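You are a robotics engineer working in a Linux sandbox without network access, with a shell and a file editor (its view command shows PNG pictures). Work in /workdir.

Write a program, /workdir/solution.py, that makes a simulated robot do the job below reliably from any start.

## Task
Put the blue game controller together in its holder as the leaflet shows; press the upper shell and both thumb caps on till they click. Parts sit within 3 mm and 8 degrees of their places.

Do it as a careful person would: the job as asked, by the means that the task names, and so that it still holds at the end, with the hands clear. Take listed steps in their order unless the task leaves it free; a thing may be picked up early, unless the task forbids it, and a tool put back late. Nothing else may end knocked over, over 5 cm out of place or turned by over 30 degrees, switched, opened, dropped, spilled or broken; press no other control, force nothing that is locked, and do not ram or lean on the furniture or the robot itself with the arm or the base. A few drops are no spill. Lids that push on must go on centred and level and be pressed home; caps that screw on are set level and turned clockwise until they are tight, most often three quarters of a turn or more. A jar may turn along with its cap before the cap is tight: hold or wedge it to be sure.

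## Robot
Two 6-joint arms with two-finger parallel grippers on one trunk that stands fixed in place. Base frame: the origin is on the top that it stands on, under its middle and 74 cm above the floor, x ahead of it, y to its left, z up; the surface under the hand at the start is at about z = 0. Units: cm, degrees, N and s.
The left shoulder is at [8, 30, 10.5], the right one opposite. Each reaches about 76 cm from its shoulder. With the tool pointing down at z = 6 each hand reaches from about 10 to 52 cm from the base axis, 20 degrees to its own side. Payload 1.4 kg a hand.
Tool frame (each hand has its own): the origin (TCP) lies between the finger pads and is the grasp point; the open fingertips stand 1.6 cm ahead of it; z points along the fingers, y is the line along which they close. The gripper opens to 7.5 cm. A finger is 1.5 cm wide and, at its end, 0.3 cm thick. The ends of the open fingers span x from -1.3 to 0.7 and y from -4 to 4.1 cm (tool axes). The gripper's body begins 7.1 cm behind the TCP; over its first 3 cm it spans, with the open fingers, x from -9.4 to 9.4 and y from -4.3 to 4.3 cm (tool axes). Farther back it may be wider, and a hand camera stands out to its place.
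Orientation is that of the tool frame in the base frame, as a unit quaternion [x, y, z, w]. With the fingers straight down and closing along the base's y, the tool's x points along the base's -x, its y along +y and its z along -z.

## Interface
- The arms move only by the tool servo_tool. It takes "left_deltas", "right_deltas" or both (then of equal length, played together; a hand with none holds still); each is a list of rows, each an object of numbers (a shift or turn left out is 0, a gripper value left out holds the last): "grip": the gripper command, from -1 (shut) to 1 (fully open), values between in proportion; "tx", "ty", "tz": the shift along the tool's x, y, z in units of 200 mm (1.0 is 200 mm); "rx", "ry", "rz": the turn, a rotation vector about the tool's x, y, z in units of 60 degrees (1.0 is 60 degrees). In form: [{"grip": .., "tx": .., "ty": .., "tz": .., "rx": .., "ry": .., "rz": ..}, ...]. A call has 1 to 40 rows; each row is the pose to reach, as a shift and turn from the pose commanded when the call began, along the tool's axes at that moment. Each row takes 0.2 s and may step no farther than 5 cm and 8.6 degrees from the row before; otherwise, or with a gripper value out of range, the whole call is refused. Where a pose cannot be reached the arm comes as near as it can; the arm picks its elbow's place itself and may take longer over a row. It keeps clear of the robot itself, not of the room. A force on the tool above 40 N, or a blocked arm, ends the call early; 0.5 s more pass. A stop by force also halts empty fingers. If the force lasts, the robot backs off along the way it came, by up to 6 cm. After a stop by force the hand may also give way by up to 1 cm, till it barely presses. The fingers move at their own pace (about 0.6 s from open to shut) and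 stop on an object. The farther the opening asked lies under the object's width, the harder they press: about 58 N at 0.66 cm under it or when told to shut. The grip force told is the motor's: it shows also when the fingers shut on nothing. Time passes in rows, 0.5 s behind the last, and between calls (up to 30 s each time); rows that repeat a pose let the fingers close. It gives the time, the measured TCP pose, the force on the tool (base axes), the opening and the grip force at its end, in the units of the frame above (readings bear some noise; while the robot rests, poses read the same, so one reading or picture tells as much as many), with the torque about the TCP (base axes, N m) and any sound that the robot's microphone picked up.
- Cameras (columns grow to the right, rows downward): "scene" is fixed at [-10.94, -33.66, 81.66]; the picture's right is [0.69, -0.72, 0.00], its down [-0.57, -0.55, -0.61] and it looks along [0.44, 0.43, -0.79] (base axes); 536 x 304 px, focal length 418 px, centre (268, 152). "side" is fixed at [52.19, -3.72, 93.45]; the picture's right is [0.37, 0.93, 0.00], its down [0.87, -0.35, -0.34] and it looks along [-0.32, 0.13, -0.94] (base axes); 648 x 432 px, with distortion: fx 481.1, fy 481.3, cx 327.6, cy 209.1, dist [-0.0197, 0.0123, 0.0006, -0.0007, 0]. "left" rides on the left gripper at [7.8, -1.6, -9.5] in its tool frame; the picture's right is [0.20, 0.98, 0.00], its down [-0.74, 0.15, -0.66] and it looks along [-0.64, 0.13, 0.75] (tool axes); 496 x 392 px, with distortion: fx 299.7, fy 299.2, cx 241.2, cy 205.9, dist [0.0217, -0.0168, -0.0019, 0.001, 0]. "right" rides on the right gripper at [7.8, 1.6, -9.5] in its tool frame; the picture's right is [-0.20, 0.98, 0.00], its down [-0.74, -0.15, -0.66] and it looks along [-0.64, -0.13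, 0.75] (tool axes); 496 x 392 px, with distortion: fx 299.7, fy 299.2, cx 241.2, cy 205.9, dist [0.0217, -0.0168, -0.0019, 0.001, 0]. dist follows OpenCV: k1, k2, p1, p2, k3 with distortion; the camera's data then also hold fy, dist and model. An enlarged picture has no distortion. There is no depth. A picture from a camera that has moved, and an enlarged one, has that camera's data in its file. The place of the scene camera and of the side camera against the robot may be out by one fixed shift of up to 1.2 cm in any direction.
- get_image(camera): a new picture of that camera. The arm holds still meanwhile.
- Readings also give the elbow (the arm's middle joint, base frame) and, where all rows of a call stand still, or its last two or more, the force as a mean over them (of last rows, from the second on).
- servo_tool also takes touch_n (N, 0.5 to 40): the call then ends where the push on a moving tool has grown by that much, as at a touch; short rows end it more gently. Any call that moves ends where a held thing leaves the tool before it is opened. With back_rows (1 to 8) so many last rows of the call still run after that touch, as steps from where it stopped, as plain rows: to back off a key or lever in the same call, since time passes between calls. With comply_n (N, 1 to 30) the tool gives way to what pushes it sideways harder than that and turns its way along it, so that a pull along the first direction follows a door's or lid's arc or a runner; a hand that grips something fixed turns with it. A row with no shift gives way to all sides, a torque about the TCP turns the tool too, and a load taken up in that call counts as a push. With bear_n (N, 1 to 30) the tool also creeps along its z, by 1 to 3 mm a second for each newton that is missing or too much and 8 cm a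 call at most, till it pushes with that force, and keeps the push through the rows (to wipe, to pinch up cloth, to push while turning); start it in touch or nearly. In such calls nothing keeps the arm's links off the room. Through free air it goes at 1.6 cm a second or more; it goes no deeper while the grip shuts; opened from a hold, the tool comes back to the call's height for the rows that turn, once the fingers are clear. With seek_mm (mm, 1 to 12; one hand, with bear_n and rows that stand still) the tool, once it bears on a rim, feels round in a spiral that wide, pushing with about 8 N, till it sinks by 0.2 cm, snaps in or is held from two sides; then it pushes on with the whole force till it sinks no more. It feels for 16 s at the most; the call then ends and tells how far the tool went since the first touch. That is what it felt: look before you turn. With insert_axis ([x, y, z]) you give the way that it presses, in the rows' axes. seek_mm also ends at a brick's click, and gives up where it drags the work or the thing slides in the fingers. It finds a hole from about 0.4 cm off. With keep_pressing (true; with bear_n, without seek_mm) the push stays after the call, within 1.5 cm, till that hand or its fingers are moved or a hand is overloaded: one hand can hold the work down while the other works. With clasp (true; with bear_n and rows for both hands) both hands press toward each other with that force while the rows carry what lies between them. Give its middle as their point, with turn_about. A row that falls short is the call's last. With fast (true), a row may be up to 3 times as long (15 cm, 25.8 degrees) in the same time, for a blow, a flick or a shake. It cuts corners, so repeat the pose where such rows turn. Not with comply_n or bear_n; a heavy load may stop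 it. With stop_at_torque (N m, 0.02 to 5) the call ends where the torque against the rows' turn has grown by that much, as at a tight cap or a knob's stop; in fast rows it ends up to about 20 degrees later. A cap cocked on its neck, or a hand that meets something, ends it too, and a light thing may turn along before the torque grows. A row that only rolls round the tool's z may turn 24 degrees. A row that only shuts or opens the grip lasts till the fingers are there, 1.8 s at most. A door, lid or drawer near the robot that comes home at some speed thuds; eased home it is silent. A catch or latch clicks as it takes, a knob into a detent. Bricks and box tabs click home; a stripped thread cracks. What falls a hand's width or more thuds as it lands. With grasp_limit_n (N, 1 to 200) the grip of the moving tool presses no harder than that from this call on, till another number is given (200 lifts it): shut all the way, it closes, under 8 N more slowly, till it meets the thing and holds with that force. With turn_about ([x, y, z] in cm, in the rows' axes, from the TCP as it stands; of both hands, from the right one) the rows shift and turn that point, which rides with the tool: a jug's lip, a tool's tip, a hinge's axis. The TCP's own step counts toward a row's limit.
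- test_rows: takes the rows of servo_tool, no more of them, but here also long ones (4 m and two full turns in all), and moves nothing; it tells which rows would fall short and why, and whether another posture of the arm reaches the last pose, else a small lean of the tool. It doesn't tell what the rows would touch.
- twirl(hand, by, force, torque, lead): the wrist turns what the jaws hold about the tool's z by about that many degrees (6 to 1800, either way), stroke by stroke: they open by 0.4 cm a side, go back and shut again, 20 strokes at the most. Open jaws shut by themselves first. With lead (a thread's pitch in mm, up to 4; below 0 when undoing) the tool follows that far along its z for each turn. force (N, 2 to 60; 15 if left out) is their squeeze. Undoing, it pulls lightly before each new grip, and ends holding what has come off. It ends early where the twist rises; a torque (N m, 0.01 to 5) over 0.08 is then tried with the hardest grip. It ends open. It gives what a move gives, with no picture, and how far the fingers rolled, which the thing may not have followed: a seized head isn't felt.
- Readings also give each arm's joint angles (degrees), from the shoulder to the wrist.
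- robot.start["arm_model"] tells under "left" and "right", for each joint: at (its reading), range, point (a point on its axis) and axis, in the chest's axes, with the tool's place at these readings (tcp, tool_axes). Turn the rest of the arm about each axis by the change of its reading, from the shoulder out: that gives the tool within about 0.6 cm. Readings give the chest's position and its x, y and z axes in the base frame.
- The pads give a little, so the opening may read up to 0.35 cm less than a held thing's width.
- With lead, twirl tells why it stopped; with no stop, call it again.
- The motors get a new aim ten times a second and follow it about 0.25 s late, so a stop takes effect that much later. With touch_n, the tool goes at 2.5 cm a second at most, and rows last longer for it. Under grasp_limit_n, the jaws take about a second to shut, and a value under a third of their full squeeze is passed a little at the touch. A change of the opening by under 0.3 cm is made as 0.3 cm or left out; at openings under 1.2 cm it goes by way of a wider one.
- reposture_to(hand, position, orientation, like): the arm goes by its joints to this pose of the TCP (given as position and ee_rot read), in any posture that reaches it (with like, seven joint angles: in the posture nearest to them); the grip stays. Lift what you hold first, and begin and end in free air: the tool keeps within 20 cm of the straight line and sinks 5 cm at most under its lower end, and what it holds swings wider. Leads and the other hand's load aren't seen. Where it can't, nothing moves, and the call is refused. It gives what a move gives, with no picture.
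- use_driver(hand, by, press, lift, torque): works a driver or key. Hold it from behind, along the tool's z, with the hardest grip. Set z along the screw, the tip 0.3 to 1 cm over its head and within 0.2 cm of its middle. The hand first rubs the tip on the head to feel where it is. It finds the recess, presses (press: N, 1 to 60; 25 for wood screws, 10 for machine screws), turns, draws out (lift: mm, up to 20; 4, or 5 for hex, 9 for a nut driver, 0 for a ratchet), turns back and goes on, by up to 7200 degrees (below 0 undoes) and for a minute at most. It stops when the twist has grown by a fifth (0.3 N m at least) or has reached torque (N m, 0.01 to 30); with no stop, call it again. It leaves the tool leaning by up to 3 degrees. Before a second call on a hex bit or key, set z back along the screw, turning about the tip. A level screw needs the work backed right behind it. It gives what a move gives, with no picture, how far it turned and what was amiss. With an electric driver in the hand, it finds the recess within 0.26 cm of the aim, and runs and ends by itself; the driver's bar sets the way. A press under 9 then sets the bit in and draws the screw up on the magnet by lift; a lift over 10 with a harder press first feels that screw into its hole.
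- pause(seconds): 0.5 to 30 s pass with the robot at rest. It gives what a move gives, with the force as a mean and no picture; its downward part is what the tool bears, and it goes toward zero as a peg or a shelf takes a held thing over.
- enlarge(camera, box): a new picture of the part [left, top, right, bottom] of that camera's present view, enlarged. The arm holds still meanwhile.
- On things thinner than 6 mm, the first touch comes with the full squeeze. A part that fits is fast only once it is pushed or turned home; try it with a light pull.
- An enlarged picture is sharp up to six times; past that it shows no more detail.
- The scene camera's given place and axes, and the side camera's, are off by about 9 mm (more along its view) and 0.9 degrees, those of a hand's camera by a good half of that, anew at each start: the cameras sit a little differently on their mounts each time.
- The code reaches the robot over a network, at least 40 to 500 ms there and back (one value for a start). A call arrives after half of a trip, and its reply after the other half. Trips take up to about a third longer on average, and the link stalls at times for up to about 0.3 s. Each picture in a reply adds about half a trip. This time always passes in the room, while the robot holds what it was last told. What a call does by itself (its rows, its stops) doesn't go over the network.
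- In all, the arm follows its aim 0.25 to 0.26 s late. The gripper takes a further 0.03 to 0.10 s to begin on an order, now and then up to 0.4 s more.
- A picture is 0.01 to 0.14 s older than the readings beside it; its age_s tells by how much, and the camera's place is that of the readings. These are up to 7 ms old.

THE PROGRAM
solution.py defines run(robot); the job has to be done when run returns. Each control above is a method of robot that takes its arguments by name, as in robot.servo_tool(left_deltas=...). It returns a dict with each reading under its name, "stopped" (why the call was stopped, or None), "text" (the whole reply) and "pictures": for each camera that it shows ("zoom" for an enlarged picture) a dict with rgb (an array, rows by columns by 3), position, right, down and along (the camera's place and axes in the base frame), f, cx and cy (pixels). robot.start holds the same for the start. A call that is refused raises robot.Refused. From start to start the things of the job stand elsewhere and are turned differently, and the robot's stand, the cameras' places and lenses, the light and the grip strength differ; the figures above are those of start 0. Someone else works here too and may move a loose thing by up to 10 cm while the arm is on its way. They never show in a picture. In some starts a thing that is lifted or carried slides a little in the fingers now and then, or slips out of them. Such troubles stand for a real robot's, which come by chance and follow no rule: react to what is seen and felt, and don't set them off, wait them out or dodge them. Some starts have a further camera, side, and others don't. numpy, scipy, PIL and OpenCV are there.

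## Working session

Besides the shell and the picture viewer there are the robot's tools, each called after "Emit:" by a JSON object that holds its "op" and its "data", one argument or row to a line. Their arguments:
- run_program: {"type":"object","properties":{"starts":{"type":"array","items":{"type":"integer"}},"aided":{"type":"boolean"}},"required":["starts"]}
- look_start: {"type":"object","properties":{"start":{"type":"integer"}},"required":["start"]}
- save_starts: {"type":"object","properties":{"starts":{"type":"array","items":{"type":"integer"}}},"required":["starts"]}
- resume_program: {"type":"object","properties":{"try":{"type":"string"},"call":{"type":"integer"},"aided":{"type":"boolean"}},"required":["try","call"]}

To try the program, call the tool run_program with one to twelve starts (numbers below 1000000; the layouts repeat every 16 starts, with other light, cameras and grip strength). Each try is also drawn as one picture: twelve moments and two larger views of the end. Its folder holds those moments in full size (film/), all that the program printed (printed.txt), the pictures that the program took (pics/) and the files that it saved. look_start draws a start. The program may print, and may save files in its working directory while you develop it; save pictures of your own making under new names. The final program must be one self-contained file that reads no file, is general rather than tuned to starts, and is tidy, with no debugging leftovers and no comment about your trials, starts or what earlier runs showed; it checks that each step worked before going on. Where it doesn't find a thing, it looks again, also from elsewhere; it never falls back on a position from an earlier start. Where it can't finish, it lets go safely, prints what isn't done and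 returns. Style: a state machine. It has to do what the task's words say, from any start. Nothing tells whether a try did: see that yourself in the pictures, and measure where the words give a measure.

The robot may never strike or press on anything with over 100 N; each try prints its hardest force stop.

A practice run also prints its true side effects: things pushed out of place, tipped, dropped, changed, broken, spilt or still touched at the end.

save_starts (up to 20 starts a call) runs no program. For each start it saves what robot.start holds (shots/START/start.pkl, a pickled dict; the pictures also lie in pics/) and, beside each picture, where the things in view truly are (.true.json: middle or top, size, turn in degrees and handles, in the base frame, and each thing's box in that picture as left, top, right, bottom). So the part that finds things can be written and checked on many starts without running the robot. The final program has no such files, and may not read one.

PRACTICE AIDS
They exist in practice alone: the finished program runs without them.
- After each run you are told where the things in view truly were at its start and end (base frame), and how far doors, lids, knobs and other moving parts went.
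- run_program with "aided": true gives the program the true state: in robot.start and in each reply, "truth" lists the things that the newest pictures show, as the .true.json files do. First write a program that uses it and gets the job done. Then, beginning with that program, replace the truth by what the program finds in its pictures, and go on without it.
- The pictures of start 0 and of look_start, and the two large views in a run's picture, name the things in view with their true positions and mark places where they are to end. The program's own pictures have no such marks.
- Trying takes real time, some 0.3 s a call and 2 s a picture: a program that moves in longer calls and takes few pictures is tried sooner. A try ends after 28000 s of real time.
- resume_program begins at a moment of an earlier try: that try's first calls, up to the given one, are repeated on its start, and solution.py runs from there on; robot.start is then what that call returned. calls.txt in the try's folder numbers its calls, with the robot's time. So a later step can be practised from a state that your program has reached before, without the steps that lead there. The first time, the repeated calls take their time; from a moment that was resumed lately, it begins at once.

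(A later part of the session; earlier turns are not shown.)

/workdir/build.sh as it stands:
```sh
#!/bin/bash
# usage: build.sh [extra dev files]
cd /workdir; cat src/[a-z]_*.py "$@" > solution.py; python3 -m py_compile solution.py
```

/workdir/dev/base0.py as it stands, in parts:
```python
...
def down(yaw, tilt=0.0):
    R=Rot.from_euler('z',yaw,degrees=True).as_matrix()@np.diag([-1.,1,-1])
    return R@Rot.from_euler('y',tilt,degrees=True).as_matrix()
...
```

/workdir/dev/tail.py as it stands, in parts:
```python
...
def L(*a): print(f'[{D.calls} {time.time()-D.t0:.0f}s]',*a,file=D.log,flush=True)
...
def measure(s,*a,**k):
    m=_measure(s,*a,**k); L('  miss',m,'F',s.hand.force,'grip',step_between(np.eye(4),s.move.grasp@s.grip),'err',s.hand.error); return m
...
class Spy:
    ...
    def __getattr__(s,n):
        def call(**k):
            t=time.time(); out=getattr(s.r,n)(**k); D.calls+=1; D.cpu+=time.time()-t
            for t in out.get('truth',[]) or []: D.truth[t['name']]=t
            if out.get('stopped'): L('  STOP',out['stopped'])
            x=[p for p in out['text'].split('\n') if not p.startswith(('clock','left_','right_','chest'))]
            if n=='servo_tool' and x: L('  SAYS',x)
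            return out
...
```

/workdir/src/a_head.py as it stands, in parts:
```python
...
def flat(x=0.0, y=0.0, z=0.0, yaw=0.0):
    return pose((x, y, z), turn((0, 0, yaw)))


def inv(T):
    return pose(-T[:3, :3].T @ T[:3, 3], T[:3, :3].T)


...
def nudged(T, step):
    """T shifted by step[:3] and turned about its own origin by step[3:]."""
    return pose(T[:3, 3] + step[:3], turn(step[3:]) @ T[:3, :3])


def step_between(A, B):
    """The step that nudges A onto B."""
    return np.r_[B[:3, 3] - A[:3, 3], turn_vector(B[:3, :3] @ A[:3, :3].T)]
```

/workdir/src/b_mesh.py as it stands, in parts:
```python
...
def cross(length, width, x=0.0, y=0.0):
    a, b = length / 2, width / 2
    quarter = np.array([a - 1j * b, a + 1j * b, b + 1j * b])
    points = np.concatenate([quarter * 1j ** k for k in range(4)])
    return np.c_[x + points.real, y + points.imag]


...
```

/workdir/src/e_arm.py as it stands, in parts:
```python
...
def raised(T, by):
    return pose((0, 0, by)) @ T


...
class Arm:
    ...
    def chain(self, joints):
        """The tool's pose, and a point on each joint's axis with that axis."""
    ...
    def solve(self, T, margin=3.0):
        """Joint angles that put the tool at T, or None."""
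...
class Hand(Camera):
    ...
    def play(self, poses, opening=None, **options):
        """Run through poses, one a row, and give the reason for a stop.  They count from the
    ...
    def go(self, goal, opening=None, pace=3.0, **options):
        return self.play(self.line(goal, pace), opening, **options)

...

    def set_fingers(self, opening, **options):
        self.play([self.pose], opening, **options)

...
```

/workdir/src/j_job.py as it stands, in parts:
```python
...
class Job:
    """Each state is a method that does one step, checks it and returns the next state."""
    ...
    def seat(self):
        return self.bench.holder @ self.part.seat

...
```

```bash
cd /workdir/runs/012_start14 && cut -c1-200 log.txt | head -150
```

```text
[0 0s] == find_holder  (robot 0s)
[6 4s]    #2 locate assembly score 0.68 n 590 at [37.21 17.15 -0.87] yaw -90.5 tilt 0.4 moved [ 1.32  0.89 -0.87 -0.12  0.41 -5.55] scene
[7 6s]    #3 locate assembly score 0.13 n 667 at [41.73 -1.73 -0.43] yaw -90.4 tilt 2.0 moved [ 0.6   0.74 -0.43  1.02 -1.69 -0.41] scene
[8 7s]    #4 locate assembly score 0.19 n 788 at [ 49.32 -31.84   2.36] yaw -94.0 tilt 6.2 moved [-2.46 -1.38  2.36 -3.33 -5.18 -3.96] scene
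[8 7s] == take_bearings  (robot 5s)
[9 9s]   SAYS ["left joints allow a turn about the tool's z of: [140.0, -100.0]"]
[10 9s]   SAYS ["left joints allow a turn about the tool's z of: [140.0, -100.0]"]
[11 10s]    #5 sight_holder assembly score 0.66 n 1049 at [36.51 17.55 -0.18] yaw -93.3 tilt 1.6 moved [-0.09 -0.   -0.18  1.42  0.64  0.22] 
[11 10s] == survey  (robot 7s)
[12 12s]    #6 sight_holder assembly score 0.66 n 1070 at [36.67 17.2  -0.  ] yaw -90.6 tilt 0.0 moved [ 0.   -0.   -0.    0.03  0.01 -0.  ] 
[13 12s]    #8 locate red motor score 0.06 n 262 at [43.99  7.58 -0.02] yaw 0.0 tilt 0.0 moved [-0.04 -0.06 -0.02  0.   -0.    0.  ] left
[13 13s]    #9 locate yellow motor score 0.06 n 255 at [44.08  8.13  0.04] yaw -0.0 tilt 0.0 moved [ 0.08  0.11  0.04  0.01  0.01 -0.  ] left
[13 13s]    #10 locate key row score 0.56 n 353 at [45.52  7.59 -0.06] yaw 0.7 tilt 0.1 moved [ 0.04 -0.07 -0.06  0.1   0.06 -6.8 ] left
[14 15s]    #11 locate board score 0.24 n 614 at [36.66 31.   -0.04] yaw -1.0 tilt 0.3 moved [ 0.    0.14 -0.04 -0.2  -0.2  -0.96] left
[15 18s]    #12 locate board score 0.77 n 683 at [37.84 31.   -0.01] yaw 179.5 tilt 0.2 moved [-0.05  0.08 -0.01 -0.09  0.12  7.02] left
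[16 19s]    #13 locate cross key score 0.10 n 392 at [32.56 31.88 -0.02] yaw 40.1 tilt 0.0 moved [-0.01  0.1  -0.02 -0.    0.   10.15] left
[17 21s]    #14 locate battery score 0.18 n 478 at [37.57 30.5  -0.08] yaw -0.8 tilt 0.3 moved [-0.07  0.02 -0.08  0.26  0.05 -0.84] left
[17 22s]    #15 locate cross key score 0.16 n 300 at [37.5  31.73  0.07] yaw -0.3 tilt 0.0 moved [ 0.   -0.    0.07  0.    0.01 -0.27] left
[18 24s]    #16 locate battery score 0.20 n 470 at [48.78  2.28 -0.07] yaw 89.4 tilt 0.3 moved [ 0.08 -0.02 -0.07 -0.08  0.34 -0.63] left
[18 25s]    #17 locate cross key score 0.07 n 275 at [48.91  3.3  -0.06] yaw 77.7 tilt 0.0 moved [ 0.1   0.01 -0.06 -0.01  0.    2.7 ] left
[19 26s]    #18 locate left thumb cap score 0.12 n 224 at [38.87 28.95  0.02] yaw -0.0 tilt 0.0 moved [-0.2  -0.    0.02 -0.   -0.01 -0.  ] left
[20 27s]    #19 locate left thumb cap score 0.10 n 230 at [47.53  4.22 -0.02] yaw 0.0 tilt 0.0 moved [-0.03  0.03 -0.02 -0.01 -0.    0.  ] left
[21 30s]   SAYS ["left joints allow a turn about the tool's z of: [180.0, -60.0]"]
[22 31s]   SAYS ["left joints allow a turn about the tool's z of: [180.0, -60.0]"]
[23 32s]    #21 sight_holder assembly score 0.64 n 446 at [36.81 17.03 -0.03] yaw -90.0 tilt 0.6 moved [-0.02  0.02 -0.03 -0.52 -0.34  0.52] 
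[24 32s]    #23 locate red motor score 0.05 n 372 at [17.74 18.87  0.2 ] yaw 0.0 tilt 0.0 moved [-0.   -0.06  0.2  -0.01  0.01  0.  ] left
[24 33s]    #24 locate yellow motor score 0.06 n 382 at [16.75 19.11  0.07] yaw 0.0 tilt 0.0 moved [ 0.07 -0.08  0.07 -0.   -0.    0.  ] left
[25 33s]    #25 locate red motor score 0.25 n 349 at [28.71 34.06  0.1 ] yaw 0.0 tilt 0.1 moved [-0.06 -0.1   0.1   0.05 -0.    0.  ] left
[25 33s]    #26 locate yellow motor score 0.57 n 337 at [28.74 34.15  0.  ] yaw 0.0 tilt 0.1 moved [-0.03 -0.01  0.    0.13 -0.03  0.  ] left
[26 34s]    #27 locate red motor score 0.05 n 249 at [48.01  3.8  -0.05] yaw -0.0 tilt 0.0 moved [-0.18 -0.12 -0.05  0.01 -0.   -0.  ] left
[26 34s]    #28 locate yellow motor score 0.06 n 239 at [47.97  3.81 -0.01] yaw -0.0 tilt 0.0 moved [-0.05 -0.03 -0.01 -0.01 -0.   -0.  ] left
[27 35s]    #29 locate upper shell score 0.72 n 380 at [38.55 -7.51 -0.09] yaw 89.2 tilt 0.5 moved [ 0.09  0.   -0.09  0.49  0.03  6.69] left
[28 37s]    #30 locate battery score 0.86 n 448 at [17.27 18.16 -0.1 ] yaw 94.3 tilt 0.4 moved [-0.04  0.04 -0.1   0.36 -0.11 -3.24] left
[28 38s]    #31 locate cross key score 0.09 n 313 at [17.01 15.71  0.08] yaw 3.1 tilt 0.0 moved [-0.05  0.05  0.08 -0.   -0.   -4.37] left
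[29 40s]    #32 locate cross key score 0.10 n 308 at [23.5   7.84 -0.14] yaw 12.3 tilt 0.0 moved [ 0.   -0.01 -0.14 -0.    0.02  4.76] left
[30 41s]    #33 locate left thumb cap score 0.71 n 246 at [23.92  0.81 -0.79] yaw -0.0 tilt 0.0 moved [ 0.14 -0.14 -0.79 -0.02 -0.02 -0.  ] left
[31 45s]   SAYS ["left joints allow a turn about the tool's z of: [40.0, -220.0]"]
[32 46s]   SAYS ["left joints allow a turn about the tool's z of: [40.0, -220.0]"]
[33 47s]    #35 sight_holder assembly score 0.68 n 465 at [36.24 17.61 -0.5 ] yaw -90.4 tilt 2.0 moved [ 0.28 -0.25 -0.5   1.26  1.54  0.13] 
[34 48s]    #37 locate cross key score 0.13 n 359 at [32.85 30.28 -0.32] yaw 60.7 tilt 0.0 moved [ 0.18 -0.05 -0.32 -0.01  0.02  8.17] left
[35 50s]    #38 locate cross key score 0.12 n 336 at [37.7  31.82  0.17] yaw 67.5 tilt 0.0 moved [-0.12  0.07  0.17 -0.01  0.    0.  ] left
[36 51s]    #39 locate cross key score 0.13 n 319 at [42.5  31.2  -0.17] yaw 46.2 tilt 0.0 moved [ 0.15 -0.02 -0.17  0.    0.    1.17] left
[37 53s]    #40 locate cross key score 0.07 n 308 at [46.64 33.51 -0.22] yaw 93.4 tilt 0.0 moved [ 0.33 -0.04 -0.22  0.    0.   10.93] left
[38 54s]    #41 locate cross key score 0.08 n 216 at [48.71  3.24  0.09] yaw 27.9 tilt 0.0 moved [ 0.   -0.04  0.09  0.    0.   -2.12] left
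[39 58s]   SAYS ["left joints allow a turn about the tool's z of: [180.0, -60.0]"]
[40 59s]   SAYS ["left joints allow a turn about the tool's z of: [180.0, -60.0]"]
[42 60s]    #44 locate red motor score 0.05 n 396 at [17.11 17.49  1.86] yaw 0.0 tilt 0.0 moved [-0.21 -0.87  1.86 -0.01  0.02  0.  ] left
[42 60s]    #45 locate yellow motor score 0.08 n 348 at [17.95 18.67 -0.83] yaw -0.0 tilt 0.0 moved [ 0.18  0.43 -0.83 -0.01  0.01 -0.  ] left
[43 61s]    #46 locate red motor score 0.05 n 414 at [17.11 17.49  1.85] yaw -0.0 tilt 0.0 moved [-0.45 -0.83  1.85 -0.01  0.04 -0.  ] left
[43 61s]    #47 locate yellow motor score 0.08 n 362 at [17.94 18.67 -0.8 ] yaw 0.0 tilt 0.0 moved [ 0.15  0.39 -0.8  -0.01 -0.    0.  ] left
[44 62s]    #48 locate red motor score 0.08 n 343 at [17.99 15.7  -1.  ] yaw 0.0 tilt 0.0 moved [ 0.21  0.39 -1.    0.   -0.01  0.  ] left
[44 62s]    #49 locate yellow motor score 0.07 n 392 at [17.55 14.66  1.93] yaw -0.0 tilt 0.0 moved [-0.49 -0.67  1.93  0.    0.03 -0.  ] left
[45 63s]    #50 locate red motor score 0.59 n 317 at [23.77  7.28 -0.11] yaw 0.0 tilt 0.2 moved [ 0.06 -0.   -0.11 -0.11 -0.13  0.  ] left
[45 63s]    #51 locate yellow motor score 0.26 n 322 at [23.73  7.27 -0.01] yaw 0.0 tilt 0.1 moved [ 0.    0.03 -0.01 -0.02 -0.08  0.  ] left
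[46 64s]    #52 locate cross key score 0.48 n 317 at [14.67  1.49  0.04] yaw 34.4 tilt 0.3 moved [ 0.    0.03  0.04 -0.35 -0.04  4.37] left
[46 64s]   found red motor (array([23.77,  7.28,  0.  ]), 0)
[46 64s]   found yellow motor (array([28.74, 34.15,  0.  ]), 0)
[46 64s]   found battery (array([17.27, 18.16,  0.  ]), 94)
[46 64s]   found board (array([37.84, 31.  ,  0.  ]), 180)
[46 64s]   found key row (array([45.52,  7.59,  0.  ]), 1)
[46 64s]   found cross key (array([14.67,  1.49,  0.  ]), 34)
[46 64s]   found upper shell (array([38.55, -7.51,  0.  ]), 89)
[46 64s]   found left thumb cap (array([23.92,  0.81,  0.  ]), 0)
[46 64s]   found right thumb cap None
[46 64s] == next_part  (robot 39s)
[46 64s] == plan red motor (robot 39s)
[46 65s]   move left red motor cost 0.0 {'yaw': 90, 'width': 1.98, 'tip': 1.2, 'middle': (0.0, 0.0)} open 3.58 tool yaw -45 tilt 0 from [23.77  7.28  0.  ] spot None
[46 65s] == approach red motor (robot 39s)
[47 66s]   SAYS ["left joints allow a turn about the tool's z of: [130.0, -110.0]"]
[48 67s]   SAYS ["left joints allow a turn about the tool's z of: [130.0, -120.0]"]
[49 67s]    #54 locate red motor score 0.60 n 213 at [23.88  7.83  0.07] yaw -135.0 tilt 0.1 moved [ 0.02  0.02  0.07 -0.07 -0.02  0.  ] left
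[50 68s] == grasp red motor (robot 42s)
[51 69s]   SAYS ["left joints allow a turn about the tool's z of: [130.0, -120.0]"]
[52 69s]    #56 grasp red motor score 0.54 n 465 at [23.94  7.94  0.03] yaw -135.0 tilt 0.3 moved [ 0.06  0.1   0.03 -0.32 -0.03 -0.  ] 
[53 70s]   SAYS ["left joints allow a turn about the tool's z of: [130.0, -120.0]"]
[54 71s]    #57 grasp red motor score 0.52 n 458 at [23.93  7.92 -0.04] yaw -135.0 tilt 0.3 moved [-0.01 -0.05 -0.04 -0.29 -0.02  0.  ] 
[55 71s]   SAYS ["left joints allow a turn about the tool's z of: [130.0, -120.0]"]
[56 72s]    #58 grasp red motor score 0.45 n 457 at [23.93  7.93 -0.05] yaw -135.0 tilt 0.3 moved [ 0.01 -0.01 -0.05 -0.3  -0.13  0.  ] 
[57 73s]   SAYS ["left joints allow a turn about the tool's z of: [130.0, -120.0]"]
[58 74s]   SAYS ["left joints allow a turn about the tool's z of: [130.0, -120.0]"]
[59 75s]    #59 fit_held red motor score 0.56 n 411 at [23.91  7.92  0.02] yaw -134.9 tilt 1.3 moved [ 0.    0.01  0.14 -0.79 -0.88  0.01] 
[60 76s]   SAYS ["left joints allow a turn about the tool's z of: [130.0, -120.0]"]
[60 76s] == carry red motor (robot 50s)
[61 78s]   SAYS ["left joints allow a turn about the tool's z of: [130.0, -110.0]"]
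[62 79s]   SAYS ["left joints allow a turn about the tool's z of: [130.0, -110.0]"]
[64 81s]    #60 fit_held red motor score 0.54 n 335 at [34.51 23.17  5.52] yaw -90.6 tilt 0.6 moved [ 0.04 -0.01 -0.01 -0.29 -0.78  0.  ] 
[64 82s]    #61 measure assembly score 0.65 n 1331 at [36.27 17.22 -0.12] yaw -91.1 tilt 0.4 moved [ 0.09  0.   -0.12 -0.37  0.23 -0.56] 
[64 82s]   miss [ 0.46 -0.05  4.76  0.13 -0.82  0.5 ] F [-2.7  0.7 -1.3] grip [ 0.    0.04  0.12  2.02 -0.42  0.15] err [ 0.08  0.03  0.14 -0.93 -1.58  2.68]
[64 82s] == insert red motor (robot 55s)
[65 83s]   SAYS ["left joints allow a turn about the tool's z of: [130.0, -110.0]"]
[66 84s]   SAYS ["left joints allow a turn about the tool's z of: [130.0, -110.0]"]
[67 85s]   SAYS ["left joints allow a turn about the tool's z of: [130.0, -110.0]"]
[68 86s]   SAYS ["left joints allow a turn about the tool's z of: [130.0, -110.0]"]
[70 88s]    #62 fit_held red motor score 0.44 n 333 at [34.3  23.15  1.84] yaw -90.6 tilt 0.5 moved [-0.03 -0.    0.   -0.04  0.64  0.  ] 
[70 88s]    #63 measure assembly score 0.59 n 1160 at [36.66 17.17 -0.02] yaw -90.6 tilt 0.0 moved [ 0.   -0.03 -0.02  0.01 -0.04 -0.07] 
[70 88s]   miss [-0.06  0.03  0.96 -0.05  0.54 -0.01] F [ 1.8  0.7 -0.3] grip [ 0.    0.01  0.12  1.38 -0.46  0.15] err [ 0.06  0.05  0.16 -0.95 -1.54  2.75]
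[71 89s]   SAYS ["left joints allow a turn about the tool's z of: [130.0, -110.0]"]
[72 90s]   SAYS ["left joints allow a turn about the tool's z of: [130.0, -110.0]"]
[73 91s]   SAYS ["left joints allow a turn about the tool's z of: [130.0, -110.0]"]
[74 92s]   SAYS ["left joints allow a turn about the tool's z of: [130.0, -110.0]"]
[76 94s]    #64 fit_held red motor score 0.44 n 335 at [34.3  23.13  1.81] yaw -90.6 tilt 0.1 moved [-0.   -0.   -0.   -0.    0.05  0.  ] 
[76 94s]    #65 measure assembly score 0.58 n 1275 at [36.67 17.15 -0.  ] yaw -90.6 tilt 0.1 moved [ 0.   -0.05 -0.    0.04 -0.06 -0.02] 
[76 94s]   miss [-0.06  0.04  0.91 -0.08  0.19  0.01] F [-0.3 -0.1 -1.5] grip [ 0.01  0.01  0.12  1.33 -0.46  0.15] err [ 0.05  0.1   0.16 -0.99 -1.49  2.77]
[77 95s]   SAYS ["left joints allow a turn about the tool's z of: [130.0, -110.0]"]
[78 96s]   SAYS ["left joints allow a turn about the tool's z of: [130.0, -110.0]"]
[79 97s]   SAYS ["left joints allow a turn about the tool's z of: [130.0, -110.0]"]
[80 98s]   SAYS ["left joints allow a turn about the tool's z of: [130.0, -110.0]"]
[82 100s]    #66 fit_held red motor score 0.44 n 337 at [34.35 23.19  1.84] yaw -90.9 tilt 0.1 moved [ 0.   -0.   -0.   -0.08 -0.02  0.  ] 
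[82 100s]    #67 measure assembly score 0.59 n 1296 at [36.68 17.27  0.01] yaw -90.4 tilt 0.0 moved [ 0.02  0.08  0.01 -0.02  0.04  0.16] 
[82 100s]   miss [-0.01 -0.02  0.92 -0.03  0.02 -0.49] F [-0.8 -0.4  0.3] grip [ 0.01  0.01  0.11  1.35 -0.54  0.15] err [ 0.06  0.03  0.15 -0.97 -1.52  2.61]
[83 103s]   SAYS ["left joints allow a turn about the tool's z of: [130.0, -110.0]"]
[85 104s]    #68 fit_held red motor score 0.52 n 295 at [34.27 23.18  1.42] yaw -90.8 tilt 0.1 moved [-0.    0.    0.    0.15  0.12  0.  ] 
[85 105s]    #69 measure assembly score 0.57 n 1036 at [36.74 17.22 -0.04] yaw -90.6 tilt 0.1 moved [ 0.07  0.02 -0.04 -0.02 -0.07 -0.02] 
[85 105s]   miss [-0.17  0.01  0.57  0.15  0.1  -0.24] F [ 1.3 -0.7  5.2] grip [ 0.    0.01  0.11  1.23 -0.4   0.15] err [-0.   -0.01  0.2  -0.96 -1.45  2.63]
[86 107s]   SAYS ["left joints allow a turn about the tool's z of: [130.0, -110.0]"]
[87 108s]   SAYS ["left joints allow a turn about the tool's z of: [130.0, -110.0]"]
[88 109s]   SAYS ["left joints allow a turn about the tool's z of: [130.0, -110.0]"]
[89 110s]   SAYS ["left joints allow a turn about the tool's z of: [130.0, -110.0]"]
[91 111s]    #70 fit_held red motor score 0.49 n 336 at [34.49 23.08  1.59] yaw -90.4 tilt 0.1 moved [-0.   -0.   -0.   -0.09  0.05  0.  ] 
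[91 112s]    #71 measure assembly score 0.59 n 1289 at [36.56 17.08  0.05] yaw -90.8 tilt 0.1 moved [-0.11 -0.12  0.05 -0.04  0.14 -0.26] 
[91 112s]   miss [ 0.2   0.05  0.64 -0.01 -0.1   0.37] F [-0.5  0.7 -1.1] grip [ 0.01  0.01  0.11  1.18 -0.48  0.15] err [ 0.04  0.11  0.15 -0.9  -1.58  2.89]
[92 113s]   SAYS ["left joints allow a turn about the tool's z of: [130.0, -110.0]"]
[93 114s]   SAYS ["left joints allow a turn about the tool's z of: [130.0, -110.0]"]
[94 115s]   SAYS ["left joints allow a turn about the tool's z of: [130.0, -110.0]"]
[95 116s]   SAYS ["left joints allow a turn about the tool's z of: [130.0, -110.0]"]
[97 118s]    #72 fit_held red motor score 0.46 n 333 at [34.44 23.19  1.88] yaw -90.5 tilt 0.2 moved [-0.    0.01 -0.    0.23 -0.03  0.  ] 
[97 118s]    #73 measure assembly score 0.60 n 1165 at [36.75 17.29 -0.02] yaw -90.5 tilt 0.2 moved [ 0.09  0.09 -0.02  0.04 -0.18  0.08] 
[97 118s]   miss [ 0.01 -0.04  1.01  0.17  0.06 -0.05] F [ 2.4 -0.9  2.1] grip [-0.    0.01  0.11  1.2  -0.25  0.15] err [-0.    0.01  0.17 -0.98 -1.41  2.82]
[98 119s]   SAYS ["left joints allow a turn about the tool's z of: [130.0, -110.0]"]
[99 120s]   SAYS ["left joints allow a turn about the tool's z of: [130.0, -110.0]"]
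[100 121s]   SAYS ["left joints allow a turn about the tool's z of: [130.0, -110.0]"]
[101 122s]   SAYS ["left joints allow a turn about the tool's z of: [130.0, -110.0]"]
[103 124s]    #74 fit_held red motor score 0.44 n 339 at [34.24 23.16  1.71] yaw -90.4 tilt 0.2 moved [ 0.   -0.01 -0.   -0.14  0.    0.  ] 
[103 124s]    #75 measure assembly score 0.59 n 1249 at [36.58 17.15  0.02] yaw -90.6 tilt 0.1 moved [-0.08 -0.05  0.02  0.08  0.09 -0.01] 
[103 124s]   miss [-0.04  0.08  0.78 -0.04  0.08  0.18] F [ 0.5  0.6 -0.9] grip [ 0.    0.01  0.11  1.2  -0.39  0.15] err [ 0.06  0.08  0.14 -1.03 -1.51  2.83]
[104 125s]   SAYS ["left joints allow a turn about the tool's z of: [130.0, -110.0]"]
[105 126s]   SAYS ["left joints allow a turn about the tool's z of: [130.0, -110.0]"]
[106 127s]   SAYS ["left joints allow a turn about the tool's z of: [130.0, -110.0]"]
[107 128s]   SAYS ["left joints allow a turn about the tool's z of: [130.0, -110.0]"]
[109 129s]    #76 fit_held red motor score 0.46 n 337 at [34.37 23.13  1.82] yaw -90.7 tilt 0.2 moved [-0.    0.01  0.    0.14  0.02  0.  ] 
[109 130s]    #77 measure assembly score 0.59 n 1284 at [36.66 17.13 -0.  ] yaw -90.6 tilt 0.1 moved [-0.   -0.07 -0.   -0.04 -0.07 -0.1 ] 
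[109 130s]   miss [ 0.    0.05  0.93  0.25 -0.06 -0.06] F [ 1.8  0.3 -0.5] grip [-0.    0.    0.12  1.18 -0.25  0.15] err [ 0.04  0.14  0.15 -1.   -1.44  2.93]
[110 131s]   SAYS ["left joints allow a turn about the tool's z of: [130.0, -110.0]"]
[111 132s]   SAYS ["left joints allow a turn about the tool's z of: [130.0, -110.0]"]
[112 133s]   SAYS ["left joints allow a turn about the tool's z of: [130.0, -110.0]"]
[113 134s]   SAYS ["left joints allow a turn about the tool's z of: [130.0, -110.0]"]
[115 135s]    #78 fit_held red motor score 0.45 n 340 at [34.43 23.12  1.85] yaw -90.6 tilt 0.2 moved [ 0.   -0.    0.   -0.07 -0.05 -0.  ] 
[115 136s]    #79 measure assembly score 0.59 n 1311 at [36.67 17.2  -0.02] yaw -90.6 tilt 0.1 moved [ 0.01 -0.   -0.02 -0.04  0.06 -0.03] 
[115 136s]   miss [ 0.05 -0.03  0.97 -0.01 -0.28 -0.02] F [ 0.7 -0.3 -1.1] grip [ 0.    0.01  0.12  1.23 -0.32  0.15] err [ 0.02  0.13  0.17 -0.95 -1.48  2.96]
[116 138s]   SAYS ["left joints allow a turn about the tool's z of: [130.0, -110.0]"]
```

```bash
cd /workdir/runs/012_start14 && grep -v "SAYS\|#" log.txt | cut -c1-170 | sed -n 22,130p; grep "SAYS" log.txt | grep -v "joints allow" | head
```

```text
[76 94s]   miss [-0.06  0.04  0.91 -0.08  0.19  0.01] F [-0.3 -0.1 -1.5] grip [ 0.01  0.01  0.12  1.33 -0.46  0.15] err [ 0.05  0.1   0.16 -0.99 -1.49  2.77]
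[82 100s]   miss [-0.01 -0.02  0.92 -0.03  0.02 -0.49] F [-0.8 -0.4  0.3] grip [ 0.01  0.01  0.11  1.35 -0.54  0.15] err [ 0.06  0.03  0.15 -0.97 -1.52  2.61]
[85 105s]   miss [-0.17  0.01  0.57  0.15  0.1  -0.24] F [ 1.3 -0.7  5.2] grip [ 0.    0.01  0.11  1.23 -0.4   0.15] err [-0.   -0.01  0.2  -0.96 -1.45  2.63]
[91 112s]   miss [ 0.2   0.05  0.64 -0.01 -0.1   0.37] F [-0.5  0.7 -1.1] grip [ 0.01  0.01  0.11  1.18 -0.48  0.15] err [ 0.04  0.11  0.15 -0.9  -1.58  2.89]
[97 118s]   miss [ 0.01 -0.04  1.01  0.17  0.06 -0.05] F [ 2.4 -0.9  2.1] grip [-0.    0.01  0.11  1.2  -0.25  0.15] err [-0.    0.01  0.17 -0.98 -1.41  2.82]
[103 124s]   miss [-0.04  0.08  0.78 -0.04  0.08  0.18] F [ 0.5  0.6 -0.9] grip [ 0.    0.01  0.11  1.2  -0.39  0.15] err [ 0.06  0.08  0.14 -1.03 -1.51  2.83]
[109 130s]   miss [ 0.    0.05  0.93  0.25 -0.06 -0.06] F [ 1.8  0.3 -0.5] grip [-0.    0.    0.12  1.18 -0.25  0.15] err [ 0.04  0.14  0.15 -1.   -1.44  2.93]
[115 136s]   miss [ 0.05 -0.03  0.97 -0.01 -0.28 -0.02] F [ 0.7 -0.3 -1.1] grip [ 0.    0.01  0.12  1.23 -0.32  0.15] err [ 0.02  0.13  0.17 -0.95 -1.48  2.96]
[118 140s]   miss [ 0.08 -0.05  0.28 -0.26 -0.5  -0.11] F [ 2.8 -1.2  3.6] grip [ 0.01  0.01  0.11  1.21 -0.59  0.14] err [-0.03  0.06  0.19 -0.81 -1.57  2.76]
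[124 147s]   miss [ 0.12 -0.04  0.91  0.16 -0.32 -0.1 ] F [-0.3 -0.3 -2. ] grip [ 0.    0.01  0.12  1.57 -0.27  0.15] err [ 0.1   0.07  0.13 -0.94 -1.52  2.43]
[130 154s]   miss [-0.04  0.05  0.94 -0.05  0.03  0.23] F [-2.2  0.5 -1.2] grip [ 0.    0.01  0.12  1.63 -0.3   0.15] err [ 0.12  0.13  0.18 -0.88 -1.56  2.53]
[136 160s]   miss [-0.05  0.05  0.85  0.19  0.21  0.04] F [-0.6  0.  -1.3] grip [-0.    0.01  0.12  1.56 -0.15  0.15] err [ 0.12  0.14  0.16 -0.9  -1.56  2.57]
[142 166s]   miss [-0.03 -0.    0.92 -0.06 -0.03 -0.02] F [ 0.  -0.1 -0.8] grip [-0.    0.01  0.12  1.62 -0.24  0.15] err [ 0.11  0.12  0.15 -0.85 -1.51  2.5 ]
[145 170s]   miss [ 0.1  -0.02  0.32 -0.23 -0.54  0.13] F [-0.6  0.5  0.6] grip [ 0.    0.01  0.12  1.47 -0.26  0.15] err [ 0.02  0.07  0.17 -0.87 -1.59  2.66]
[151 176s]   miss [ 0.19 -0.02  0.95 -0.05 -0.07  0.11] F [ 3.2 -0.6  1. ] grip [ 0.    0.01  0.12  1.62 -0.25  0.15] err [ 0.05  0.16  0.15 -0.96 -1.44  2.52]
[157 181s]   miss [ 0.01 -0.06  1.01 -0.03 -0.28 -0.1 ] F [-1.5  0.3 -0.6] grip [-0.    0.01  0.12  1.62 -0.21  0.15] err [ 0.09  0.18  0.15 -0.95 -1.55  2.77]
[163 187s]   miss [-0.01 -0.04  0.91  0.12  0.16 -0.21] F [ 2.9 -1.8 -0.2] grip [-0.    0.01  0.12  1.63 -0.19  0.15] err [ 0.07  0.04  0.17 -0.96 -1.43  2.44]
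[169 193s]   miss [ 0.05  0.05  0.9  -0.03 -0.13  0.08] F [ 2.8 -1.   1.2] grip [-0.    0.01  0.12  1.58 -0.11  0.15] err [ 0.05  0.14  0.16 -0.86 -1.41  2.38]
[175 200s]   miss [ 0.08 -0.04  0.98 -0.36 -0.02  0.05] F [-0.3 -0.5  0. ] grip [-0.    0.01  0.12  1.58 -0.19  0.15] err [ 0.1   0.12  0.17 -0.88 -1.41  2.46]
[178 204s]   miss [-0.01  0.04  0.02  0.44  0.19  0.13] F [0.5 0.4 1.3] grip [-0.01 -0.01  0.13  1.15 -0.01  0.15] err [ 0.05  0.13  0.21 -0.92 -1.55  2.54]
[178 204s] == release red motor (robot 167s)
[182 208s] == inspect red motor (robot 171s)
[185 211s]   truth [34.2, 22.9, 2.1] 112.0 0 [0.9, 3.2]
[185 211s] == next_part red motor (robot 174s)
[185 211s] == plan yellow motor (robot 174s)
[185 211s]   move left yellow motor cost 0.0 {'yaw': 60, 'width': 1.98, 'tip': 1.2, 'middle': (0.0, 0.0)} open 3.58 tool yaw 0 tilt 0 from [28.74 34.15  0.  ] spot None
[185 211s] == approach yellow motor (robot 174s)
[189 215s] == grasp yellow motor (robot 177s)
[202 224s] == carry yellow motor (robot 186s)
[206 229s]   miss [-0.42  0.02  4.63  0.28 -1.27 -0.09] F [ 0.8  0.2 -0.5] grip [-0.02  0.01 -0.15  0.9  -0.04  0.08] err [-0.35 -0.25  0.08 -0.71 -1.26  2.05]
[206 229s] == insert yellow motor (robot 190s)
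[212 235s]   miss [ 0.07  0.1   0.87 -0.16  0.82  0.27] F [ 3.6 -1.8  0. ] grip [-0.02 -0.04 -0.11  0.23 -0.06  0.08] err [-0.28 -0.09  0.04 -0.66 -1.33  2.29]
[218 242s]   miss [-0.17 -0.04  0.98  0.04  0.16 -0.12] F [-0.9 -0.4 -0.5] grip [-0.03 -0.04 -0.1   0.18  0.06  0.08] err [-0.33 -0.15  0.08 -0.78 -1.24  2.14]
[224 248s]   miss [ 0.02  0.07  0.86  0.17 -0.28  0.17] F [-0.9  1.1  0.6] grip [-0.03 -0.04 -0.11  0.25  0.05  0.08] err [-0.31 -0.1   0.09 -0.61 -1.41  2.32]
[230 255s]   miss [-0.13  0.05  0.73 -0.18  0.12 -0.17] F [ 3.2 -2.3  0.5] grip [-0.02 -0.03 -0.11  0.34 -0.16  0.08] err [-0.34 -0.13  0.07 -0.6  -1.18  2.09]
[236 261s]   miss [-0.    0.08  0.83  0.45  0.06 -0.08] F [-3.7  2.7 -1. ] grip [-0.03 -0.04 -0.1   0.23  0.23  0.08] err [-0.31 -0.24  0.09 -0.6  -1.41  2.07]
[239 266s]   miss [-0.01 -0.06 -0.02 -1.22 -0.58  0.03] F [ 0.6 -0.1  2.8] grip [ 0.01 -0.   -0.14  0.7  -0.86  0.08] err [-0.34 -0.06  0.13 -0.69 -1.28  2.29]
[239 266s] == release yellow motor (robot 224s)
[243 271s] == inspect yellow motor (robot 229s)
[246 273s]   truth [34.3, 11.0, 2.1] -115.0 0 [0.9, 3.2]
[246 273s] == next_part yellow motor (robot 231s)
[246 273s] == plan battery (robot 231s)
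[246 273s]   move left battery cost 0.3 {'yaw': 90, 'width': 4.8, 'tip': 0.5, 'middle': (0.0, 0.0)} open 6.4 tool yaw 4 tilt 0 from [17.27 18.16  0.  ] spot None
[246 273s] == approach battery (robot 231s)
[250 278s] == grasp battery (robot 234s)
[263 288s] == carry battery (robot 244s)
[267 292s]   miss [ 0.37 -0.02  4.79 -0.5  -0.17 -0.11] F [-0.3 -0.2 -0.1] grip [-0.   -0.08  0.03  0.04  0.29  0.46] err [-0.03 -0.1   0.2  -0.99 -1.31  2.1 ]
[267 292s] == insert battery (robot 248s)
[273 300s]   miss [-0.03  0.21  0.57  0.36  0.17  0.27] F [ 6.1 -2.   1.2] grip [-0.01 -0.08  0.02 -0.2   0.37  0.5 ] err [-0.07  0.13  0.17 -1.   -1.35  2.32]
[279 306s]   miss [-0.02 -0.18  0.72  0.06 -0.27 -0.23] F [-0.2  0.4 -1.2] grip [-0.01 -0.08  0.02 -0.2   0.44  0.53] err [-0.06 -0.04  0.18 -0.88 -1.41  2.12]
[285 312s]   miss [ 0.07  0.02  0.64  0.02  0.18 -0.17] F [ 4.5 -0.9  0.5] grip [-0.01 -0.08  0.01 -0.26  0.46  0.55] err [-0.07 -0.05  0.18 -0.86 -1.34  1.95]
[291 318s]   miss [-0.    0.04  0.56 -0.06 -0.34  0.48] F [-3.8  0.7 -2.1] grip [-0.01 -0.08  0.02 -0.19  0.4   0.49] err [-0.06  0.01  0.21 -0.94 -1.49  2.19]
[297 325s]   miss [-0.04  0.04  0.56  0.07  0.18 -0.05] F [ 5.  -2.5 -0.2] grip [-0.01 -0.08  0.02 -0.2   0.4   0.49] err [-0.1  -0.03  0.16 -0.85 -1.39  2.01]
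[300 329s]   miss [ 0.07 -0.02  0.27 -0.25  0.08 -0.19] F [0.  0.4 2.4] grip [-0.   -0.1   0.04 -0.35  0.17  0.36] err [-0.08  0.05  0.2  -0.92 -1.44  2.23]
[306 335s]   miss [ 0.13  0.01  0.64  0.36 -0.22  0.17] F [ 0.1  0.1 -0.4] grip [-0.01 -0.08  0.01 -0.18  0.4   0.49] err [-0.05  0.09  0.2  -0.98 -1.49  2.34]
[312 341s]   miss [-0.07 -0.05  0.7  -0.04  0.05 -0.22] F [-4.2  3.1 -1.1] grip [-0.01 -0.08  0.02 -0.2   0.39  0.48] err [-0.04  0.09  0.2  -1.03 -1.49  2.31]
[318 346s]   miss [-0.01 -0.05  0.63  0.27 -0.13 -0.14] F [-0.9  0.4 -0.3] grip [-0.01 -0.08  0.02 -0.18  0.43  0.5 ] err [-0.06  0.12  0.22 -0.98 -1.51  2.37]
[324 352s]   miss [-0.05 -0.13  0.65 -0.02  0.05 -0.15] F [-0.5  0.2  0.8] grip [-0.01 -0.08  0.02 -0.19  0.4   0.47] err [-0.08 -0.09  0.22 -0.92 -1.44  1.93]
[330 358s]   miss [ 0.09  0.09  0.67  0.03 -0.06  0.44] F [-1.8 -0.3 -0.1] grip [-0.01 -0.07  0.01 -0.12  0.46  0.5 ] err [-0.06  0.01  0.18 -0.91 -1.47  2.14]
[333 362s]   miss [ 0.13  0.06  0.25 -0.11 -0.26  0.46] F [1.1 0.3 1.9] grip [-0.01 -0.08  0.02 -0.17  0.44  0.49] err [-0.1   0.09  0.22 -0.95 -1.39  2.29]
[339 369s]   miss [ 0.08 -0.12  0.69  0.05 -0.13  0.18] F [-0.6  0.8 -0.2] grip [-0.01 -0.08  0.01 -0.14  0.44  0.49] err [-0.03  0.04  0.19 -0.88 -1.44  2.35]
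[345 374s]   miss [-0.02 -0.06  0.57 -0.03  0.03 -0.12] F [ 1.9 -0.9  0.6] grip [-0.01 -0.08  0.02 -0.25  0.35  0.45] err [-0.07 -0.    0.19 -0.9  -1.39  2.32]
[351 380s]   miss [ 0.04 -0.05  0.7   0.02 -0.17 -0.17] F [-0.4  0.  -1.1] grip [-0.01 -0.08  0.01 -0.15  0.43  0.48] err [-0.05 -0.03  0.19 -0.9  -1.48  2.24]
[357 386s]   miss [-0.06  0.05  0.68  0.04  0.09 -0.29] F [-0.9  0.5 -0.2] grip [-0.01 -0.08  0.02 -0.18  0.39  0.45] err [-0.05 -0.04  0.18 -0.95 -1.49  2.27]
[363 392s]   miss [ 0.1  -0.02  0.72  0.03 -0.14  0.03] F [ 1.3 -0.4  0.4] grip [-0.01 -0.07  0.01 -0.14  0.44  0.48] err [-0.05 -0.05  0.17 -0.91 -1.45  2.21]
[366 396s]   miss [-0.    0.02  0.27 -0.2   0.03  0.02] F [ 0.7 -1.1  2.5] grip [-0.   -0.1   0.04 -0.3   0.23  0.37] err [-0.07  0.01  0.2  -0.96 -1.34  2.32]
[372 403s]   miss [ 0.04  0.08  0.5   0.2  -0.16  0.19] F [ 1.1  0.  -0.3] grip [-0.01 -0.08  0.02 -0.14  0.4   0.45] err [-0.04  0.04  0.18 -0.95 -1.37  2.4 ]
[378 409s]   miss [ 0.08  0.02  0.75  0.2  -0.25 -0.01] F [ 3.9 -1.5 -0.5] grip [-0.01 -0.08  0.01 -0.15  0.4   0.46] err [-0.02  0.05  0.17 -0.92 -1.47  2.43]
[384 415s]   miss [-0.08  0.01  0.53  0.09  0.21  0.05] F [ 3.3 -1.4 -0.3] grip [-0.01 -0.08  0.02 -0.24  0.37  0.44] err [-0.04 -0.05  0.16 -0.9  -1.43  2.27]
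[387 418s]   miss [-0.02  0.    0.66  0.08  0.03  0.03] F [ 0.8 -0.4 -0.6] grip [-0.01 -0.08  0.01 -0.19  0.39  0.45] err [-0.03 -0.05  0.19 -0.82 -1.41  2.25]
[390 422s]   miss [ 0.07 -0.03  0.25 -0.07 -0.43  0.04] F [ 3.8 -3.   1.7] grip [-0.01 -0.08  0.02 -0.16  0.42  0.46] err [-0.08 -0.08  0.23 -0.93 -1.29  2.23]
[396 428s]   miss [ 0.07  0.11  0.58  0.23 -0.01  0.24] F [-6.   2.8 -0.3] grip [-0.01 -0.07  0.01 -0.14  0.48  0.48] err [ 0.01  0.01  0.21 -1.07 -1.5   2.42]
[402 435s]   miss [-0.12 -0.01  0.55  0.12  0.12 -0.03] F [-1.4  0.1 -1.2] grip [-0.01 -0.08  0.02 -0.23  0.39  0.44] err [-0.   -0.09  0.17 -0.9  -1.39  2.3 ]
[408 440s]   miss [-0.09 -0.03  0.6  -0.41  0.03 -0.01] F [-3.2  0.8 -1.4] grip [-0.01 -0.09  0.02 -0.2   0.33  0.4 ] err [-0.05 -0.07  0.19 -0.89 -1.45  2.14]
[414 446s]   miss [-0.02  0.07  0.6   0.13  0.14  0.16] F [-4.   0.1 -2.4] grip [-0.01 -0.08  0.01 -0.2   0.44  0.47] err [ 0.01 -0.1   0.19 -0.92 -1.46  2.24]
[420 453s]   miss [ 0.08  0.03  0.85 -0.02 -0.2   0.09] F [-5.6  1.2 -1.7] grip [-0.01 -0.08  0.02 -0.14  0.44  0.45] err [ 0.01 -0.09  0.2  -0.94 -1.52  2.31]
[423 457s]   miss [ 0.    0.    0.28 -0.55 -0.   -0.11] F [ 1.7 -0.7  2.7] grip [-0.   -0.1   0.04 -0.3   0.17  0.32] err [-0.01 -0.04  0.22 -0.92 -1.36  2.23]
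[423 457s] PRINT battery: it doesn't go into its seat
[423 457s] == recover battery (robot 397s)
[426 460s] == search battery (robot 400s)
[471 544s] PRINT battery: not found
[471 544s] == recover battery (robot 453s)
[472 545s] == search battery (robot 454s)
[518 624s] PRINT battery: not found
[518 624s] == recover battery (robot 503s)
[519 625s] == search battery (robot 504s)
[565 708s] PRINT battery: not found
[565 708s] == recover battery (robot 556s)
[566 709s] == search battery (robot 557s)
[610 792s] PRINT battery: not found
[610 792s] == recover battery (robot 610s)
[611 793s] == search battery (robot 611s)
[656 877s] PRINT battery: not found
[656 877s] == recover battery (robot 664s)
[657 878s] == search battery (robot 665s)
[703 971s] PRINT battery: not found
[703 971s] == recover battery (robot 729s)
[703 971s] == give_up battery (robot 729s)
[703 971s] PRINT not done: battery, board, key row, cross key, upper shell, left thumb cap, right thumb cap
[703 971s] END
```

```bash
cd /workdir && sed -i "s/if not p.startswith(('clock','left_','right_','chest'))/if not p.startswith(('clock','left_','right_','chest','left joints','right joints'))/" dev/tail.py && python3 - <<'E'
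s=open('/workdir/src/e_arm.py').read()
s=s.replace('''    def set_fingers(self''','''    def run_up(self, goal, size=1.2, rise=1.0, rows=3):
        """Come down on a pose from a little way off, so that each joint ends its move in a set
        direction.  Friction and play then are the same each time, and stay so on further down."""
        tool, points, axes = self.arm.chain(self.joints)
        J = np.vstack([np.radians(np.cross(axes, tool[:3, 3] - points)).T, axes.T])
        rates = np.linalg.solve(J, (0, 0, rise, 0, 0, 0))
        offset = J @ (np.where(rates < -0.15, -1, 1) * np.maximum(np.abs(rates), size))
        self.offset = offset, rates
        return self.play([raised(self.pose, rise)] + [nudged(goal, offset * k / rows) for k in (rows, *range(rows, -1, -1))])

    def set_fingers(self''')
open('/workdir/src/e_arm.py','w').write(s)
E
cat > dev/exp3.py <<'E'
RESUME=('/workdir/runs/012_start14',64,'exp')
def exp(s):
    hand=s.hand; part=s.part
    for size,rise,rows in ((1.2,1.0,3),(0.7,0.8,2),(1.8,1.2,5)):
        L('PARAMS',size,rise,rows)
        hand.go(raised(s.seat(),3.5)@inv(s.grip)@flat(0.5,0.5))
        for k in range(5):
            g=raised(s.seat(),2.0)@inv(s.grip); hand.run_up(g,size,rise,rows); L('   read miss',step_between(g,hand.pose),hand.offset if k==0 else ''); s.measure()
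        for k in range(2):
            g=raised(hand.pose,-0.5); hand.go(g,pace=0.25); L('   down read miss',step_between(g,hand.pose)); s.measure()
    return None
Job.exp=exp
E
./build.sh dev/tail.py dev/exp3.py; head -70 runs/012_start14/calls.txt | tail -10 | cut -c1-200
```

```text
61 77.9 s servo_tool
62 79.0 s servo_tool
63 79.3 s get_image
64 79.8 s enlarge
65 82.2 s servo_tool
66 83.2 s servo_tool
67 84.3 s servo_tool
68 85.3 s servo_tool
69 85.7 s get_image
70 86.2 s enlarge
```

Emit:
{"op": "resume_program", "data": {
  "try": "012_start14",
  "call": 64
}}

```text
start 14: the program ran to its end; ended at 154 s after 66 calls; force stops 0; side effects: gp motor heavy is still touched; picture: runs/013_start14/film.png
truly, at the start (base frame, cm): red rumble motor middle [23.6, 7.5, 1.2], turned 67.0 degrees; yellow rumble motor middle [28.5, 33.9, 1.2], turned -85.0 degrees; battery pack middle [17.2, 17.7, 0.6], turned -85.0 degrees; controller board middle [37.7, 30.8, 1.1], turned -180.0 degrees; cross key middle [14.5, 1.6, 0.9], turned -145.0 degrees; orange key row middle [45.6, 7.5, 0.9], turned 1.0 degrees; upper controller shell middle [38.6, -7.8, 1.0], turned 89.0 degrees; thumb cap middle [29.3, -4.7, 0.9], turned 112.0 degrees; thumb cap middle [23.9, 0.6, 0.9], turned -120.0 degrees; keypad board middle [47.0, -30.0, 2.4], turned -90.0 degrees; key switch middle [33.2, -30.5, 0.8], turned -90.0 degrees; long board rest middle [47.0, -30.0, 0.7], turned -90.0 degrees; key switch middle [32.8, -25.5, 0.8], turned -90.0 degrees; small board rest middle [46.5, 36.0, 0.7], turned -90.0 degrees; key switch middle [33.2, -20.5, 0.8], turned -90.0 degrees; lower controller shell middle [36.8, 17.0, 1.7], turned -90.0 degrees
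truly, at the end (base frame, cm): red rumble motor middle [34.3, 23.0, 3.3], turned 111.0 degrees; yellow rumble motor middle [28.5, 33.9, 1.2], turned -85.0 degrees; battery pack middle [17.2, 17.7, 0.6], turned -85.0 degrees; controller board middle [37.7, 30.8, 1.1], turned -180.0 degrees; cross key middle [14.5, 1.6, 0.9], turned -145.0 degrees; orange key row middle [45.6, 7.5, 0.9], turned 1.0 degrees; upper controller shell middle [38.6, -7.8, 1.0], turned 89.0 degrees; thumb cap middle [29.3, -4.7, 0.9], turned 112.0 degrees; thumb cap middle [23.9, 0.6, 0.9], turned -120.0 degrees; lower controller shell middle [36.8, 17.0, 1.7], turned -90.0 degrees; keypad board middle [47.0, -30.0, 2.4], turned -90.0 degrees; key switch middle [33.2, -30.5, 0.8], turned -90.0 degrees; long board rest middle [47.0, -30.0, 0.7], turned -90.0 degrees; key switch middle [32.8, -25.5, 0.8], turned -90.0 degrees; key switch middle [33.2, -20.5, 0.8], turned -90.0 degrees; key switch middle [27.0, -30.5, 0.8], turned -90.0 degrees
```

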